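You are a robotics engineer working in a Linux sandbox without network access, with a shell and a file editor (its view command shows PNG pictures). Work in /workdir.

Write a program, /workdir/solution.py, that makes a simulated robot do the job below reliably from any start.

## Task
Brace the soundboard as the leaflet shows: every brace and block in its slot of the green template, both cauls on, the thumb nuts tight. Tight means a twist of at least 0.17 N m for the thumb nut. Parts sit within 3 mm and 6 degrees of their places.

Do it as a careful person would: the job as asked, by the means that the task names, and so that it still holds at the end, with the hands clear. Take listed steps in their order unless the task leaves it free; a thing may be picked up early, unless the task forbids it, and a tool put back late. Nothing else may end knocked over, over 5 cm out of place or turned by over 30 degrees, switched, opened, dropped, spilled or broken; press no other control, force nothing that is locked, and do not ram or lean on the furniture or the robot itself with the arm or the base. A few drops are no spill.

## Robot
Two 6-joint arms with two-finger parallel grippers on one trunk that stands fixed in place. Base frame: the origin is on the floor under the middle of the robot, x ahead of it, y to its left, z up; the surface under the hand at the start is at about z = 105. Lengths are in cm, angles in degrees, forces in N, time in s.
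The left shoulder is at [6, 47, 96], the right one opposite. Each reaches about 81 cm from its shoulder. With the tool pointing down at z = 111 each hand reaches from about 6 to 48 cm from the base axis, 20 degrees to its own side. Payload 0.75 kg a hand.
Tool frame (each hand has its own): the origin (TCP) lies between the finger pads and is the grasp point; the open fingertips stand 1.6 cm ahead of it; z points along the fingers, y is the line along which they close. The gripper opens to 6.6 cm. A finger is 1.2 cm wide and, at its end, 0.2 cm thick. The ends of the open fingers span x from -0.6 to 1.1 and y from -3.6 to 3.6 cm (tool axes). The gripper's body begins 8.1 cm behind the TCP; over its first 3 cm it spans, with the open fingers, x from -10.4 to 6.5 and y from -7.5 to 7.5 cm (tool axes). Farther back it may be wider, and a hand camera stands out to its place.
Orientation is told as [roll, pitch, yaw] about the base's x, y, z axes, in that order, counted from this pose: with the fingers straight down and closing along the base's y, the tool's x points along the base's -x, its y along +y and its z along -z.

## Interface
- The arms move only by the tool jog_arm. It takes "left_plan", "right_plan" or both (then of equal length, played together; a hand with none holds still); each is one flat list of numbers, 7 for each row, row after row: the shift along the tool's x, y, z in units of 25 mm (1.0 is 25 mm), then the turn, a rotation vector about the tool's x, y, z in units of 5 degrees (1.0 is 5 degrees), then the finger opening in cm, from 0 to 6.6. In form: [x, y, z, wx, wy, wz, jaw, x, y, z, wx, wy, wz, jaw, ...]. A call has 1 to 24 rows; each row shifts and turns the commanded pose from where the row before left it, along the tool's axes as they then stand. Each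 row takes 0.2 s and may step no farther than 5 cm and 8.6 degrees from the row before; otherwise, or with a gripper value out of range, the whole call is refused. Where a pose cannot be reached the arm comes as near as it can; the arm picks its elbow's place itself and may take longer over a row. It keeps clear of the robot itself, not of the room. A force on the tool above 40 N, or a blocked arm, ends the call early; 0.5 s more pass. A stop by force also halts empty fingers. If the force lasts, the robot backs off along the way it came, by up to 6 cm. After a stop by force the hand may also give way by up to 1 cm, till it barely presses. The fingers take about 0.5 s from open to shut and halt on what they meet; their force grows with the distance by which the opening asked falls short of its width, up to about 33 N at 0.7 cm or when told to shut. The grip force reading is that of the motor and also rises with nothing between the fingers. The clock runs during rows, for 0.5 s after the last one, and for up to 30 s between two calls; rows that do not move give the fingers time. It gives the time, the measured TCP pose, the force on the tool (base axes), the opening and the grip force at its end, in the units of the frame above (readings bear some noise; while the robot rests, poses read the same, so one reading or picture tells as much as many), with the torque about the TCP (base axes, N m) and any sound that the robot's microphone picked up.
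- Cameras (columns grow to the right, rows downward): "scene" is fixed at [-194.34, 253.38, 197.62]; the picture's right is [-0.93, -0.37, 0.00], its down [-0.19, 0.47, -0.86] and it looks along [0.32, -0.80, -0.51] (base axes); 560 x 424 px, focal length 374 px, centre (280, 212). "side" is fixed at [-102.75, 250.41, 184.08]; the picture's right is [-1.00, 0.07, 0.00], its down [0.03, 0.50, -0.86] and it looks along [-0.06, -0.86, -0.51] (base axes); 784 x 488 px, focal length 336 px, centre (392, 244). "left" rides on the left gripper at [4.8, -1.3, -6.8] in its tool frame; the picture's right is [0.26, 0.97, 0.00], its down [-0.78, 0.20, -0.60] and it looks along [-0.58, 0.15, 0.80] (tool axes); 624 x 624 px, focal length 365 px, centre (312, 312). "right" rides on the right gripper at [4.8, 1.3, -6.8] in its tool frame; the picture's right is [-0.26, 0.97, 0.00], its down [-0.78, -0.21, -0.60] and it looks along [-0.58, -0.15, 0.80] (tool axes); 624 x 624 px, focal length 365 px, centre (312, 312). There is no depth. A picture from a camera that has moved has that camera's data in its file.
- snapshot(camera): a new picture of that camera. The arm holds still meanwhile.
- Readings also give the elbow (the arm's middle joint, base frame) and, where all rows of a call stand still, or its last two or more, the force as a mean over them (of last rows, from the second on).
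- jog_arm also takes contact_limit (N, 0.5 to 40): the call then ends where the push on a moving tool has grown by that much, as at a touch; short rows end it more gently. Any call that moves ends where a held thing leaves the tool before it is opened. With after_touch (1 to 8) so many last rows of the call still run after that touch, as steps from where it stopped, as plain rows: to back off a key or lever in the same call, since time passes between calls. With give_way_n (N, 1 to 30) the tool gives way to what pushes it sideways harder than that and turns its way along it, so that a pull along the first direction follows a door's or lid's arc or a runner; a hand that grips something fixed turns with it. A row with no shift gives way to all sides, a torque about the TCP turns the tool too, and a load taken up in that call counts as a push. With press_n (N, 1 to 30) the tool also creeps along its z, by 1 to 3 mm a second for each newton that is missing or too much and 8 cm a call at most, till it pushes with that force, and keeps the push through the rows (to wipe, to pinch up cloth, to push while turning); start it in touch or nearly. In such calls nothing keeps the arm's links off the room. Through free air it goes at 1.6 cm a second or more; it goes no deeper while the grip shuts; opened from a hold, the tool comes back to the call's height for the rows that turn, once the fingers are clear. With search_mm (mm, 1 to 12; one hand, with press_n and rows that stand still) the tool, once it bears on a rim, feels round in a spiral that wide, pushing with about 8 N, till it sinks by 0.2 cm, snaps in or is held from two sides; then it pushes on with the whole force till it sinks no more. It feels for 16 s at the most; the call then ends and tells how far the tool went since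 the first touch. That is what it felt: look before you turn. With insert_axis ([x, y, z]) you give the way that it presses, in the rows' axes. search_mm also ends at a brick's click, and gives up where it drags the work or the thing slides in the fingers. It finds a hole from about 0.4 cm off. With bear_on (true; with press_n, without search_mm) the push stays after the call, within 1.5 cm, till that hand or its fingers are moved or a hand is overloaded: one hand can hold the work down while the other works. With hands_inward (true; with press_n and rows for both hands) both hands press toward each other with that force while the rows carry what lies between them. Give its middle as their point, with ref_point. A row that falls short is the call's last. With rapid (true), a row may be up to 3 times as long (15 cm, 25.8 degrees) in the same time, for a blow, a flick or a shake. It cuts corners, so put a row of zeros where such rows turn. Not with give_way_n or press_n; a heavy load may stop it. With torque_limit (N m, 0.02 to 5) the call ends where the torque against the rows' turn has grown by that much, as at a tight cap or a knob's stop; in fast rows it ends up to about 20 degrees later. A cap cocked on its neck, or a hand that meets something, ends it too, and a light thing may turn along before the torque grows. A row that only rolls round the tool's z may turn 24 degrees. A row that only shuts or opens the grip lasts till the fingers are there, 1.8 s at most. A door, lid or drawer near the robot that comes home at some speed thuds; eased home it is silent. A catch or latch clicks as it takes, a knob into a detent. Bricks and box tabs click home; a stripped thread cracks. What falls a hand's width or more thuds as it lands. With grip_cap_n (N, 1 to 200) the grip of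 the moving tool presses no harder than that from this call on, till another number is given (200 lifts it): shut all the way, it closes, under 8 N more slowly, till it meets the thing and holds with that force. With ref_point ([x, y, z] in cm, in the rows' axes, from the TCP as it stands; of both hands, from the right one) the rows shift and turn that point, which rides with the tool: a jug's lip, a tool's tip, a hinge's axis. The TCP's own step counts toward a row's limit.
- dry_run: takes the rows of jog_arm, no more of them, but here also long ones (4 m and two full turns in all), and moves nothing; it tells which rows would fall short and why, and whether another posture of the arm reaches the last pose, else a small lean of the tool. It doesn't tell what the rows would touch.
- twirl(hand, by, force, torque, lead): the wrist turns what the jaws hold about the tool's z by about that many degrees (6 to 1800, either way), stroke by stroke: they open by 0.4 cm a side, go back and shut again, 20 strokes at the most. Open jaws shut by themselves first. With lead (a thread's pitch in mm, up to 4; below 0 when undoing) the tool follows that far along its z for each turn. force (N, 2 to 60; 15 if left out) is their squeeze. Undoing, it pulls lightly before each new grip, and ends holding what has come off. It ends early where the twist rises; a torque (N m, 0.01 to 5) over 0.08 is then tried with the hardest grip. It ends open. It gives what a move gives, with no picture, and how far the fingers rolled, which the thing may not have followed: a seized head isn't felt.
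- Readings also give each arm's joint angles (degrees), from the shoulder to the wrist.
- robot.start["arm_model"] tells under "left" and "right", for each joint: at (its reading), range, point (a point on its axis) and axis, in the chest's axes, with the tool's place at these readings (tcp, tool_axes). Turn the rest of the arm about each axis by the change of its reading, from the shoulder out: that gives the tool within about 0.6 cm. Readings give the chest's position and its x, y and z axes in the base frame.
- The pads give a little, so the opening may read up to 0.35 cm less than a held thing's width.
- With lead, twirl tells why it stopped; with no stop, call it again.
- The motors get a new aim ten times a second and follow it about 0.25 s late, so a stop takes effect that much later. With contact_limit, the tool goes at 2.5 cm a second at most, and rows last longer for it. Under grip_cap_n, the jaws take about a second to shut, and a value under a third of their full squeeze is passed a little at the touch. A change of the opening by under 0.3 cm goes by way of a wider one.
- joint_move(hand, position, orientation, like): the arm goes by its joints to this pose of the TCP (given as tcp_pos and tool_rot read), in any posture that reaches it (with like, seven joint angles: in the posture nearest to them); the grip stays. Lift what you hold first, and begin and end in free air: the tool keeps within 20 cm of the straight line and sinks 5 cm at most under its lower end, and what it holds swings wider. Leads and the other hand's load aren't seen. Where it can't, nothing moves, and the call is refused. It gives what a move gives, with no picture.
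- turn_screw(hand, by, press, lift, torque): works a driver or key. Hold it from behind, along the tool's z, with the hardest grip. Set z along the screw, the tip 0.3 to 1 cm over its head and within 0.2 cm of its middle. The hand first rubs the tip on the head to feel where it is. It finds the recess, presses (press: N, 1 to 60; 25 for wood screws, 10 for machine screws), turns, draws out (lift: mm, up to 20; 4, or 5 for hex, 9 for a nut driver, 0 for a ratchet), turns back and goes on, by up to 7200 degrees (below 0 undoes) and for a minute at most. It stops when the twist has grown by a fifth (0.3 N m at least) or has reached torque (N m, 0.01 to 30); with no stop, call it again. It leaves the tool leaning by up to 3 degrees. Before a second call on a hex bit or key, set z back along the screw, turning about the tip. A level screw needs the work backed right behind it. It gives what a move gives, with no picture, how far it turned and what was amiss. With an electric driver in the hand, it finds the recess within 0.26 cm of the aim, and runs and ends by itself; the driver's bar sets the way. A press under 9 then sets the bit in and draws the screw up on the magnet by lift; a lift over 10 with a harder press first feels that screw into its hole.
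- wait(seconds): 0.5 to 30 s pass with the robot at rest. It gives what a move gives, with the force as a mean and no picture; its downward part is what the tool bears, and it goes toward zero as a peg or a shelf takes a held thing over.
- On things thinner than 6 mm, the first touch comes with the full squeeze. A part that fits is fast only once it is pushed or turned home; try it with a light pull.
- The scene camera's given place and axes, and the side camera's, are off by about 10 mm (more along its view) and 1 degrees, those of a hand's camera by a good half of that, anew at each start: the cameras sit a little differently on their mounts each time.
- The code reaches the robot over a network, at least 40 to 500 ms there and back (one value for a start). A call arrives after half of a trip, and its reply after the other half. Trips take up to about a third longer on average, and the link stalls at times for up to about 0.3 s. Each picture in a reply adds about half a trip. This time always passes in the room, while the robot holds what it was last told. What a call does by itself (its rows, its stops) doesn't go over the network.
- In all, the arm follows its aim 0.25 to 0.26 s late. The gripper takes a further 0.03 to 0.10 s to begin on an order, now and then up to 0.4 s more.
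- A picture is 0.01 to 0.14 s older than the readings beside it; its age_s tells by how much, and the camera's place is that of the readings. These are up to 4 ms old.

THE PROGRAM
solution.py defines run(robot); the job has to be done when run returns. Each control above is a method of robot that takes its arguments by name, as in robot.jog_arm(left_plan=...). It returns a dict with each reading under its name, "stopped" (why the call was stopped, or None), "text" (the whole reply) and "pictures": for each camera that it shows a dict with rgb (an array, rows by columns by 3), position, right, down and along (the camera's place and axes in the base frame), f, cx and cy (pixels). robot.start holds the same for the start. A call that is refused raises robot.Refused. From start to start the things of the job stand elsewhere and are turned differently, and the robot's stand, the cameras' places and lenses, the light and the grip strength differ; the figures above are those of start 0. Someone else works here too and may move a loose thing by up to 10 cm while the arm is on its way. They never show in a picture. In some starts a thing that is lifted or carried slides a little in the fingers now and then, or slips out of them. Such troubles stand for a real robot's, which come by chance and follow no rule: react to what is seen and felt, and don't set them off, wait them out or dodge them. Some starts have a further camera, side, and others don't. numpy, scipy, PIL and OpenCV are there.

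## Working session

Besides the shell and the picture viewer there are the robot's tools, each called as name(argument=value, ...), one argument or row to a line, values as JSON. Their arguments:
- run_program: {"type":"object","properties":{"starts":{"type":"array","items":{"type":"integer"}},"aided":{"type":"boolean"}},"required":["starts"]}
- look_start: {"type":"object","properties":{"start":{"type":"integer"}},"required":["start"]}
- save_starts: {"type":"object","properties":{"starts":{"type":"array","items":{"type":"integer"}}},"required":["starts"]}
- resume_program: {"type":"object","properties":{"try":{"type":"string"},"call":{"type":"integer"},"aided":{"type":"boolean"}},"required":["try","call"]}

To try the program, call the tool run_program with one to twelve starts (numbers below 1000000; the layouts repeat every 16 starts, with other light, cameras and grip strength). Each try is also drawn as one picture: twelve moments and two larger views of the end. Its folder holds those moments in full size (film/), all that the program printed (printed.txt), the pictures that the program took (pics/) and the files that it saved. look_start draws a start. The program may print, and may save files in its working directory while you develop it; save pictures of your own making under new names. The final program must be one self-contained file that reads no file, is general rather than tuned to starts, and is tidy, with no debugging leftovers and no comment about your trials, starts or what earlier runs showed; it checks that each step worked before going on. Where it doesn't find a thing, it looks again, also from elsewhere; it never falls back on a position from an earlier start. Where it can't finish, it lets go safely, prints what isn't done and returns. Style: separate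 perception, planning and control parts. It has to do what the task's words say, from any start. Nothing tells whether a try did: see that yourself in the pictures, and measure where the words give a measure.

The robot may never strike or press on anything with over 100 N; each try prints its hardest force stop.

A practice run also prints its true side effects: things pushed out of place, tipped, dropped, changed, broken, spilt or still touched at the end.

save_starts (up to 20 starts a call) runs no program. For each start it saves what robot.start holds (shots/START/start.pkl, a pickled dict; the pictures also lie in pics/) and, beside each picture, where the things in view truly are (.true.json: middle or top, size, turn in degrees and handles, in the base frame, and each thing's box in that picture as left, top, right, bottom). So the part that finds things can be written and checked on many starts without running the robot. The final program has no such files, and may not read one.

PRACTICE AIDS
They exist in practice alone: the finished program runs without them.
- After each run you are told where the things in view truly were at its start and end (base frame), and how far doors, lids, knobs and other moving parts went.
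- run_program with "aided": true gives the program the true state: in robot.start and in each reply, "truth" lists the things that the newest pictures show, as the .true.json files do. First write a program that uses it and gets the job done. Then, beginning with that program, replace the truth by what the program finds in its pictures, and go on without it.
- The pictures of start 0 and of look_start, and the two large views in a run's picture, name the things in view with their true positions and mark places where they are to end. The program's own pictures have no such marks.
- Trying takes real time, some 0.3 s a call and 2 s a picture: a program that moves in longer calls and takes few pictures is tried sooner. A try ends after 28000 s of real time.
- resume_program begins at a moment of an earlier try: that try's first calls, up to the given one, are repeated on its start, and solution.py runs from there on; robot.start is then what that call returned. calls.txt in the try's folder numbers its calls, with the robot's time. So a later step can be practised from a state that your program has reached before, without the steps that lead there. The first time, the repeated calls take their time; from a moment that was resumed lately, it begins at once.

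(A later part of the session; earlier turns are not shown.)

```bash
cd /workdir; ls -R runs/002_start0 | head -50; head -30 runs/002_start0/printed.txt; cat runs/002_start0/calls.txt | cut -c1-300
```

```text
runs/002_start0:
calls.txt
film
film.png
pics
printed.txt
solution.py

runs/002_start0/film:
00_0s.png
01_0s.png
02_5s.png
03_5s.png
04_5s.png
05_5s.png
06_12s.png
07_12s.png
08_12s.png
09_12s.png
10_12s.png
11_12s.png

runs/002_start0/pics:
000_left.json
000_left.png
000_right.json
000_right.png
000_scene.json
000_scene.png
000_side.json
000_side.png
002_left.json
002_left.png
004_left.json
004_left.png
007_left.json
007_left.png
009_left.json
009_left.png
011_left.json
011_left.png
/workdir/runs/002_start0 ['.link', 'solution.py', 'printed.txt', 'pics'] 3.13.15 (main, Aug  5 2026, 12:25:43) [GCC 15.3.0] 2 ['Refused', 'start']
dict_keys(['stopped', 'text', 'clock', 'left_tcp_pos', 'left_tool_rot', 'left_force', 'left_wrist_torque', 'left_finger_gap', 'left_grasp_force', 'left_joint angles', 'left_elbow', 'right_tcp_pos', 'right_tool_rot', 'right_force', 'right_wrist_torque', 'right_finger_gap', 'right_grasp_force', 'right_joint angles', 'right_elbow', 'chest position', 'chest axes', 'truth', 'pictures', 'arm_model'])
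GO left [40, 7, 108] [0, -25, 0] -> [39.73, 7.03, 107.93] [0.2, -24.8, -0.3] [-5.1, 8.6, -4.6] [57.6, 24.3, 0.0, 55.7, -20.8, 86.4, 56.1] None [] 2.2
clock: 2.2
left_tcp_pos: [39.73, 7.03, 107.93]
left_tool_rot: [0.2, -24.8, -0.3]
left_force: [-5.1, 8.6, -4.6]
left_wrist_torque: [-0.13, 0.03, -0.03]
left_finger_gap: 6.64
left_grasp_force: 0.0
left_joint angles: [57.6, 24.3, 0.0, 55.7, -20.8, 86.4, 56.1]
left_elbow: [15.46, 31.7, 121.1]
right_tcp_pos: [37.06, -65.94, 108.45]
right_tool_rot: [0.5, 1.4, -0.2]
right_force: [2.1, -0.8, -0.2]
right_wrist_torque: [0.07, 0.04, -0.01]
right_finger_gap: 6.6
right_grasp_force: 0.1
right_joint angles: [-31.2, 2.1, 0.0, 82.9, -0.3, 96.6, -31.1]
right_elbow: [12.08, -50.28, 125.64]
left joints allow a turn about the tool's z of: [230.0, -110.0]
chest position: [-0.02, -0.02, 96.0]
chest axes: [[1.0, 0.0, 0.0], [0.0, 1.0, 0.0], [0.0, 0.0, 1.0]]
dict_keys(['stopped', 'text', 'clock', 'left_tcp_pos', 'left_tool_rot', 'left_force', 'left_wrist_torque', 'left_finger_gap', 'left_grasp_force', 'left_joint angles', 'left_elbow', 'right_tcp_pos', 'right_tool_rot', 'right_force', 'right_wrist_torque', 'right_finger_gap', 'right_grasp_force', 'right_joint angles', 'right_elbow', "left joints allow a turn about the tool's z of", 'chest position', 'chest axes', 'truth', 'pictures'])
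taken
dict_keys(['stopped', 'text', 'taken', 'truth', 'pictures'])
GO left [48, 7, 108] [0, -35, 0] -> [47.72, 7.08, 107.9] [0.4, -34.4, -0.2] [-7.4, 9.2, -4.3] [52.7, 31.8, 0.0, 46.5, -27.3, 80.5, 52.1] None [] 3.8
GO left [50, -3, 104] [0, -35, 0] -> [48.7, 2.57, 105.94] [0.8, -34.6, -0.6] [-3.3, 5.0, -0.5] [54.8, 51.0, 0.0, 15.1, -27.9, 92.3, 47.9] None [] 5.0
GO left [50, 17, 104] [0, -35, 0] -> [49.09, 22.53, 105.62] [0.6, -34.3, 0.0] [7.6, -5.9, 2.4] [37.8, 8.6, 0.0, 86.5, -24.3, 59.3, 45.6] None [] 7.5
GO left [45, 7, 105] [0, 15, 0] -> [45.56, 14.01, 107.24] [-2.4, 3.3, 0.0] [-9.1, 6.3, -11.6] [38.3, 45.0, 0.0, 16.8, 4.5, 119.2, 40.5] None [] 9.7
1 2.2 s jog_arm
2 2.3 s snapshot
3 3.8 s jog_arm
4 3.8 s snapshot
5 5.0 s jog_arm
6 5.1 s snapshot
7 7.5 s jog_arm
8 7.5 s snapshot
9 9.7 s jog_arm
10 9.9 s snapshot
11 10.0 s dry_run
12 11.5 s wait
```

View /workdir/runs/002_start0/film.png

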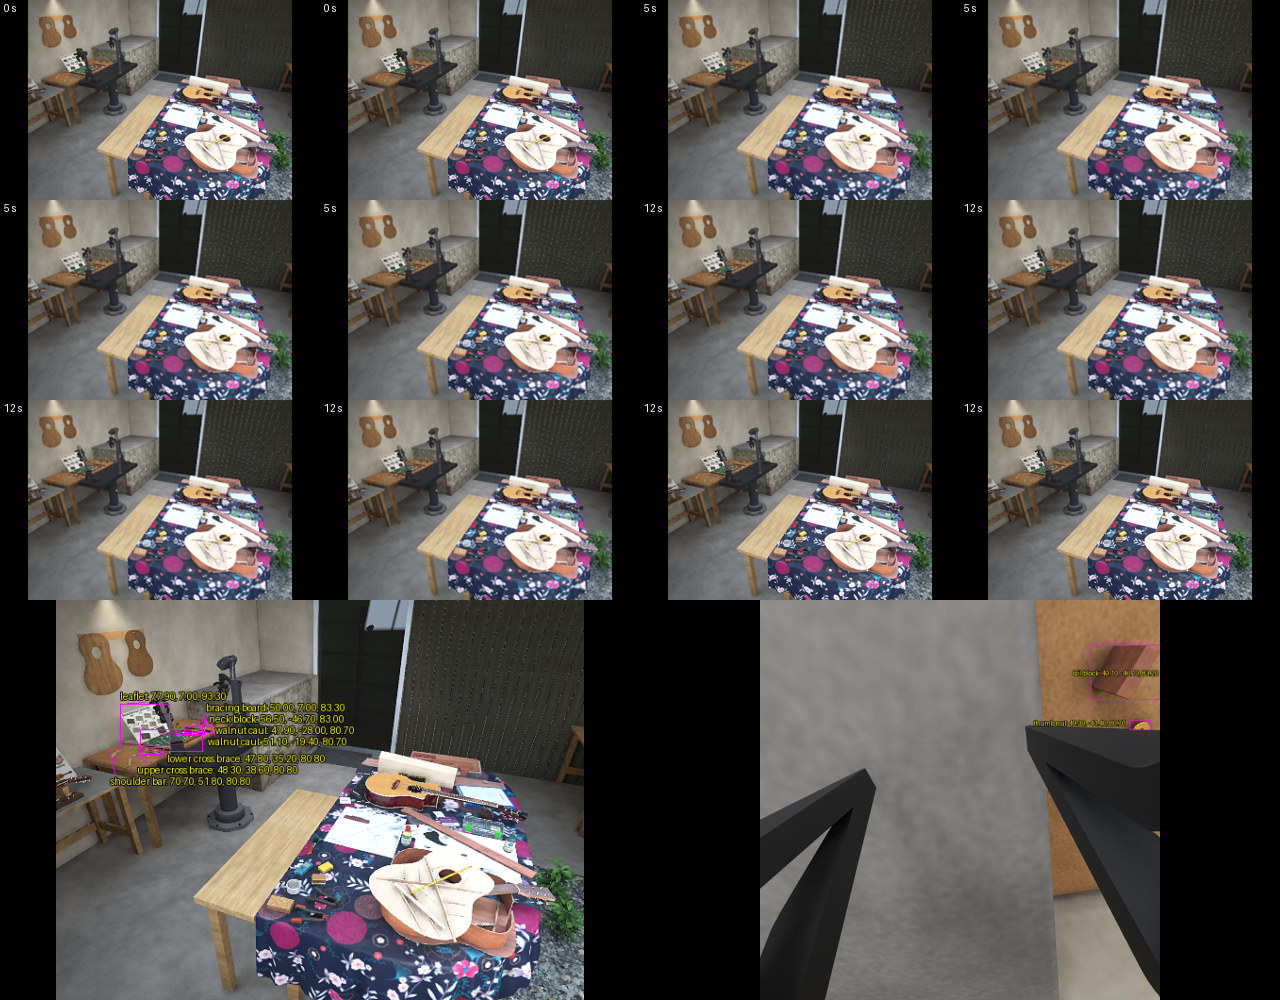

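```bash
cd /workdir; python3 -c "
import cv2, numpy as np
ims=[cv2.rotate(cv2.imread(f'runs/002_start0/pics/{n}_left.png'),cv2.ROTATE_180) for n in ['002','004','007','009','011']]
ims.append(ims[0]*0)
cv2.imwrite('tmp/a.png',np.vstack([np.hstack(ims[:3]),np.hstack(ims[3:])]))
"
```

```text
(no output)
```

View /workdir/tmp/a.png

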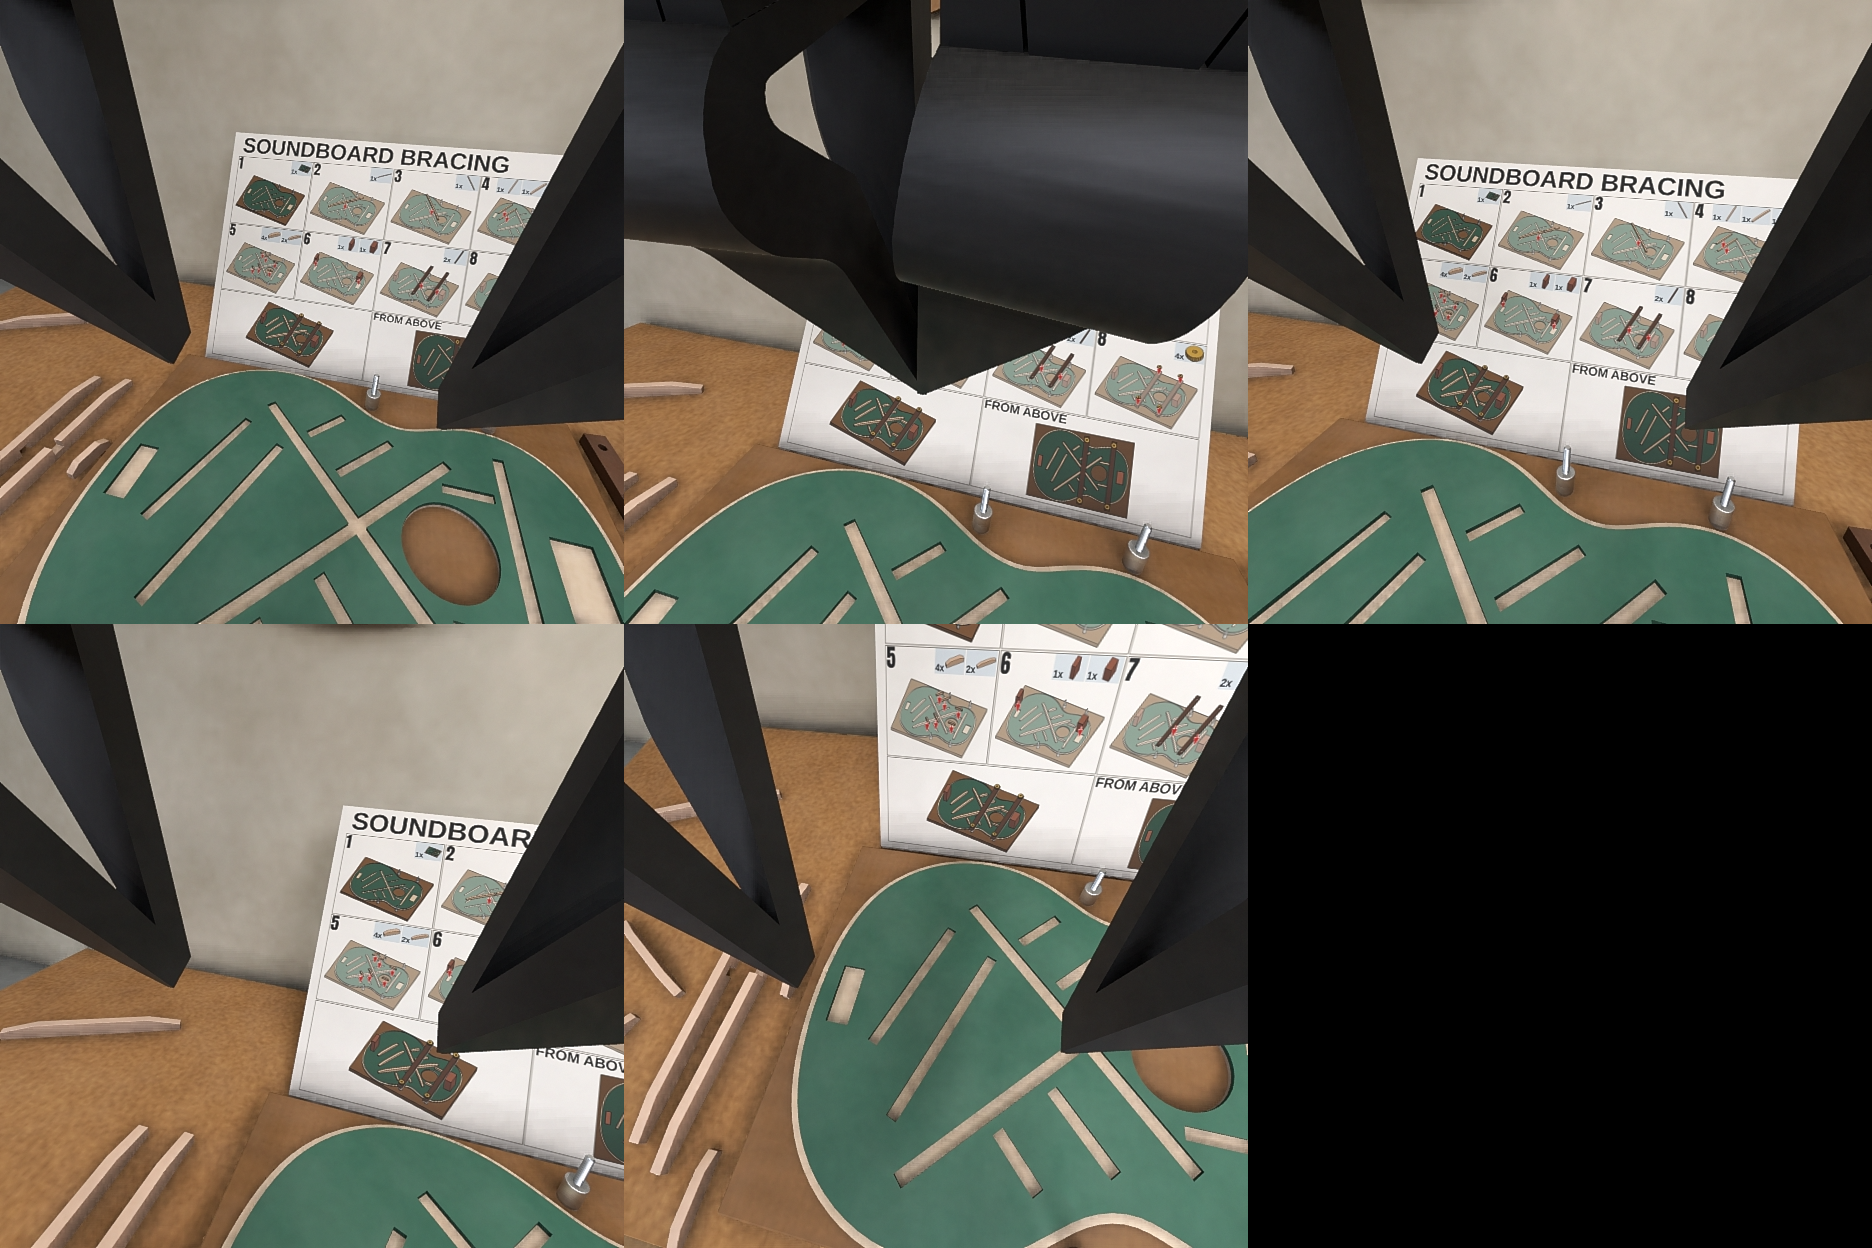

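look_start(
  start=1,
)

```text
clock: 0.0
left_tcp_pos: [27.84, 75.59, 108.74]
left_tool_rot: [-0.8, 0.7, 0.1]
left_force: [0.6, -1.3, 0.5]
left_wrist_torque: [-0.02, 0.0, -0.02]
left_finger_gap: 6.61
left_grasp_force: 0.0
left_joint angles: [-52.7, 1.0, 0.0, 83.6, -0.1, 96.5, -52.6]
left_elbow: [9.97, 51.8, 125.81]
right_tcp_pos: [41.22, -57.3, 106.49]
right_tool_rot: [2.9, -2.0, 18.0]
right_force: [-0.1, -0.4, 0.1]
right_wrist_torque: [0.08, 0.07, 0.01]
right_finger_gap: 6.57
right_grasp_force: 0.1
right_joint angles: [-18.2, 1.5, 0.0, 87.4, 3.5, 91.3, -36.2]
right_elbow: [12.29, -48.94, 125.65]
chest position: [-0.0, -0.02, 95.98]
chest axes: [[1.0, -0.0004, -0.0001], [0.0004, 1.0, 0.0], [0.0001, 0.0, 1.0]]
pictures: runs/003_start1/pics/000_scene.png, runs/003_start1/pics/000_right.png, runs/003_start1/pics/000_left.png, runs/003_start1/pics/000_side.png
```

```bash
cd /workdir; python3 -c "
import json,pickle
for s in range(16):
    o=set()
    for c in ['scene','left','right','side']:
        t=json.load(open(f'shots/{s}/pics/000_{c}.true.json'))
        for x in t['things']:
            if x['name'] in('bracing board','leaflet'): o.add((x['name'],tuple(x['centre']),x['yaw']))
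    d=pickle.load(open(f'shots/{s}/start.pkl','rb'))
    print(s,o,d['pictures']['scene']['position'],d['pictures']['side']['position'])
"
```

```text
0 {('bracing board', (50.0, 7.0, 83.3), -90.0)} [-194.34  253.38  197.62] [-102.75  250.41  184.08]
1 set() [-176.82 -130.74  229.78] [ -94.09 -129.58  211.3 ]
2 set() [-179.55  297.89  212.36] [-161.67 -140.63  183.43]
3 {('bracing board', (50.0, -8.0, 83.3), -90.0)} [ 50.72 -86.38 230.86] [ -78.83 -140.44  231.08]
4 set() [ 71.89 -44.8  223.37] [ -41.43 -120.96  223.51]
5 {('bracing board', (50.0, 7.0, 83.3), -90.0)} [-90.55 301.77 170.01] [-199.64  313.91  181.23]
6 {('bracing board', (55.0, 7.0, 83.3), -90.0)} [-173.89  270.26  202.85] [-83.83 292.   202.9 ]
7 set() [ 43.38 -97.03 219.24] [-126.24  218.59  219.36]
8 set() [-230.65  224.04  221.6 ] [-143.76  240.45  205.  ]
9 set() [-110.57 -129.95  225.74] [ -37.23 -127.17  225.62]
10 set() [-206.33 -129.54  224.48] [ 76.63 -56.15 206.76]
11 {('bracing board', (50.0, -3.0, 83.3), -90.0)} [-172.04  310.83  193.79] [-150.1   245.94  161.85]
12 {('bracing board', (50.0, -3.0, 83.3), -90.0)} [-312.48  291.65  162.76] [-168.34 -150.87  143.03]
13 {('bracing board', (50.0, 7.0, 83.3), -90.0)} [-178.22  263.59  221.53] [-90.5  255.25 204.89]
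14 set() [-175.18  269.11  183.6 ] [-83.86 291.82 173.93]
15 set() [-74.35 255.38 164.4 ] [-180.41  308.46  186.96]
```

```bash
cd /workdir; python3 -c "
import cv2, numpy as np
ims=[]
for s,c in [(1,'scene'),(1,'side'),(3,'scene'),(4,'scene'),(7,'scene'),(10,'side')]:
    im=cv2.imread(f'shots/{s}/pics/000_{c}.png')
    import json
    j=json.load(open(f'shots/{s}/pics/000_{c}.json'))
    d=np.array([55,0,80.])-j['position']; z=d@j['along']; u=j['cx']+j['f']*(d@j['right'])/z; v=j['cy']+j['f']*(d@j['down'])/z
    w=j['f']*85/z
    M=np.array([[300/w,0,300-u*300/w],[0,300/w,250-v*300/w]])
    ims.append(cv2.warpAffine(im,M,(600,500),flags=cv2.INTER_CUBIC))
cv2.imwrite('tmp/a.png',np.vstack([np.hstack(ims[:3]),np.hstack(ims[3:])]))
"
```

```text
(no output)
```

View /workdir/tmp/a.png

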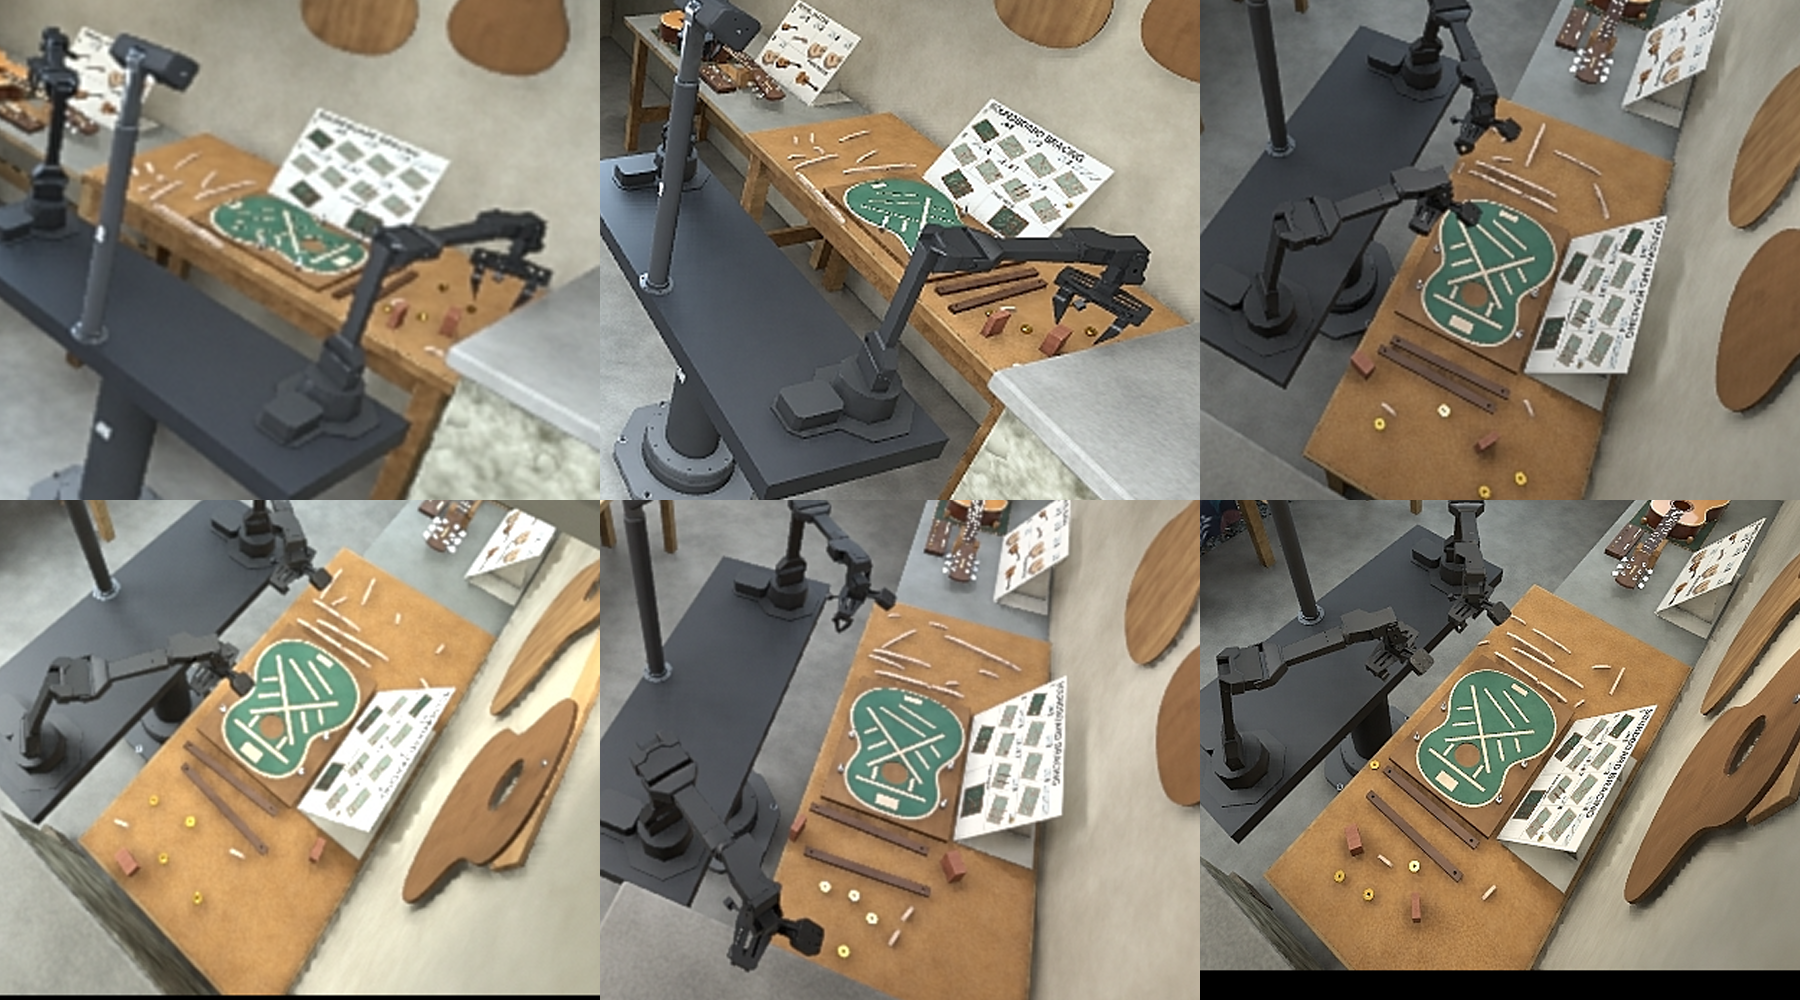

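```bash
cd /workdir; mkdir -p dev; cat > dev/kin.py <<'EOF'
import numpy as np
from scipy.spatial.transform import Rotation as Rot
R0=np.diag([-1.,1,-1])
def rpy(r): return Rot.from_euler('xyz',r,degrees=True).as_matrix()@R0
def to_rpy(R): return Rot.from_matrix(R@R0).as_euler('xyz',degrees=True)
def rx(a): a=np.radians(a);c,s=np.cos(a),np.sin(a);return np.array([[1,0,0],[0,c,-s],[0,s,c]])
def ry(a): a=np.radians(a);c,s=np.cos(a),np.sin(a);return np.array([[c,0,s],[0,1,0],[-s,0,c]])
def rz(a): a=np.radians(a);c,s=np.cos(a),np.sin(a);return np.array([[c,-s,0],[s,c,0],[0,0,1]])
T6=np.array([[0,0,1.],[0,1,0],[-1,0,0]])
SG={'left':1,'right':-1}
def q6(q): return np.array([q[0],q[1],q[3],q[4],q[5],q[6]],float)
def fk(side,q,full=False):
    s=SG[side]; S=np.array([6,47*s,96.])
    R1=rz(-s*q[0]); R2=R1@ry(q[1]); E=S+R2@[6,0,30]; R3=R2@ry(q[2]-90); W=E+R3@[30,0,0]
    R4=R3@rx(-s*q[3]); R5=R4@ry(q[4]); R6=R5@rx(-s*q[5]); P=W+R6@[20,0,0]
    if full:
        ax=np.array([[0,0,-s],R1[:,1],R1[:,1],-s*R3[:,0],R4[:,1],-s*R5[:,0]]); pt=np.array([S,S,E,W,W,W])
        return P,R6@T6,ax,pt
    return P,R6@T6
def ik(side,p,R):
    s=SG[side]; S=np.array([6,47*s,96.]); W=p-20*R[:,2]-S
    h=np.degrees(np.arctan2(W[1],W[0])); r=np.hypot(W[0],W[1]); d=np.linalg.norm(W)
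    L1=np.hypot(6,30); off=np.degrees(np.arctan2(6,30))
    c=(d*d-L1*L1-900)/(2*L1*30)
    if c>1: return None
    e=np.degrees(np.arccos(c))
    a=np.degrees(np.arctan2(r,W[2])-np.arctan2(30*np.sin(np.radians(e)),L1+30*c))
    q1=a-off; q2=e+off
    M=(rz(h)@ry(q1+q2-90)).T@R@T6.T
    q5=np.degrees(np.arccos(np.clip(M[0,0],-1,1))); a4=np.degrees(np.arctan2(M[1,0],-M[2,0])); a6=np.degrees(np.arctan2(M[0,1],M[0,2]))
    return np.array([-s*h,q1,q2,-s*a4,q5,-s*a6])
EOF
cat > dev/explib.py <<'EOF'
import numpy as np, pickle, time
from kin import *
class Log:
    def __init__(s,robot):
        s.r=robot; s.Refused=robot.Refused; s.start=robot.start; s.last=robot.start; s.f=open('log.pkl','wb'); s.put('start',{},robot.start); s.t0=time.time()
    def put(s,n,k,a):
        b=dict(a); b.pop('text',None) if n=='snapshot' else None
        b['pictures']={c:{x:y for x,y in p.items() if x!='rgb'} for c,p in a.get('pictures',{}).items()}
        pickle.dump((n,k,b),s.f); s.f.flush()
    def __getattr__(s,n):
        def f(**k):
            a=getattr(s.r,n)(**k); s.put(n,k,a)
            if 'clock' in a: s.last=a
            return a
        return f
class Arm:
    def __init__(s,robot,side):
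        s.r=robot; s.side=side; s.jaw=6.6; s.sync()
    def get(s,k): return s.r.last[s.side+'_'+k]
    def sync(s): s.p=np.array(s.get('tcp_pos')); s.R=rpy(s.get('tool_rot'))
    def rows(s,p,R,jaw=None,step=2.5,ang=6):
        if jaw is not None: s.jaw=jaw
        rv=Rot.from_matrix(s.R.T@R).as_rotvec(degrees=True)
        n=int(max(1,np.ceil(np.linalg.norm(p-s.p)/step),np.ceil(np.linalg.norm(rv)/ang)))
        d=(p-s.p)/n; out=[]
        for i in range(n):
            out.append(list(s.R.T@d/2.5)+list(rv/n/5)+[s.jaw])
            s.R=s.R@Rot.from_rotvec(rv/n,degrees=True).as_matrix(); s.p=s.p+d
        return out
    def go(s,p,r,jaw=None,step=2.5,ang=6,hold=0,quiet=False,**k):
        R=rpy(r) if np.shape(r)==(3,) else r
        p=np.array(p,float)
        if ik(s.side,p,R) is None: print('UNREACHABLE',p,r)
        rows=s.rows(p,R,jaw,step,ang)+[[0]*6+[s.jaw]]*hold
        while rows:
            a=s.r.jog_arm(**{s.side+'_plan':[float(x) for r_ in rows[:24] for x in r_]},**k); rows=rows[24:]
            if a['stopped']: break
        if not quiet: print('GO',s.side,p.round(2),to_rpy(R).round(1),'->',s.get('tcp_pos'),s.get('tool_rot'),'F',s.get('force'),'q',s.get('joint angles'),'gap',s.get('finger_gap'),s.get('grasp_force'),a['stopped'],a['clock'])
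        return a
    def snap(s): return s.r.snapshot(camera=s.side)
def pose(yaw,pitch,roll=0):
    return rz(yaw)@ry(pitch)@rx(roll)@R0
EOF
cd dev; python3 -c "
import pickle
from kin import *
for s in range(4):
    d=pickle.load(open(f'../shots/{s}/start.pkl','rb'))
    for side in SG:
        q=q6(d['arm_model'][side]['at']); p,R=fk(side,q)
        print(p.round(2),d[side+'_tcp_pos'],to_rpy(R).round(1),d[side+'_tool_rot'],(ik(side,p,R)-q).round(3))
"
cd ..; cat > solution.py <<'EOF'
import sys; sys.path.insert(0,'/workdir/dev')
from explib import *
def run(robot):
    r=Log(robot)
    L=Arm(r,'left'); R=Arm(r,'right')
    R.go(R.p+[0,0,5],R.R); L.go(L.p+[0,0,5],L.R)
    R.go([32,-40,113],pose(0,10)); L.go([32,42,113],pose(0,10))
    for A,s in((L,1),(R,-1)):
        for p,y,pi in [([32,42,113],0,10),([48,46,110],0,10),([50,32,108],-10,0),([38,14,110],-30,10),([40,8,100],-45,-5),([32,42,113],0,10)]:
            A.go(np.array(p)*[1,s,1],pose(y*s,pi),hold=2); A.snap()
    print('real',time.time()-r.t0)
EOF
```

```text
[ 37.61  25.84 104.71] [37.6, 25.85, 104.75] [ 0.4  0.8 -0.2] [0.4, 0.7, -0.1] [-0.  0.  0. -0.  0. -0.]
[ 37.13 -65.92 108.44] [37.07, -65.91, 108.45] [ 0.6  1.4 -0.1] [0.6, 1.4, -0.2] [ 0.  0. -0.  0.  0.  0.]
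[ 27.82  75.64 108.71] [27.84, 75.59, 108.74] [-0.8  0.7  0.1] [-0.8, 0.7, 0.1] [ 0. -0.  0. -0. -0. -0.]
[ 41.27 -57.31 106.48] [41.22, -57.3, 106.49] [ 2.9 -2.  18. ] [2.9, -2.0, 18.0] [-0. -0.  0.  0.  0. -0.]
[ 26.73  11.08 107.9 ] [26.72, 11.12, 107.93] [ 0.7  0.4 -0.2] [0.7, 0.3, -0.2] [ 0.  0. -0.  0.  0.  0.]
[ 27.39  -9.08 108.88] [27.36, -9.12, 108.91] [-0.8  0.5  0.2] [-0.8, 0.5, 0.1] [ 0. -0.  0. -0. -0.  0.]
[ 32.54  13.78 101.7 ] [32.54, 13.78, 101.72] [ 0.7  0.6 -0.3] [0.7, 0.5, -0.3] [ 0.  0. -0. -0.  0.  0.]
[ 32.39 -14.04 103.76] [32.35, -14.09, 103.79] [-0.7  0.6  0.2] [-0.7, 0.5, 0.1] [ 0.  0. -0.  0. -0.  0.]
```

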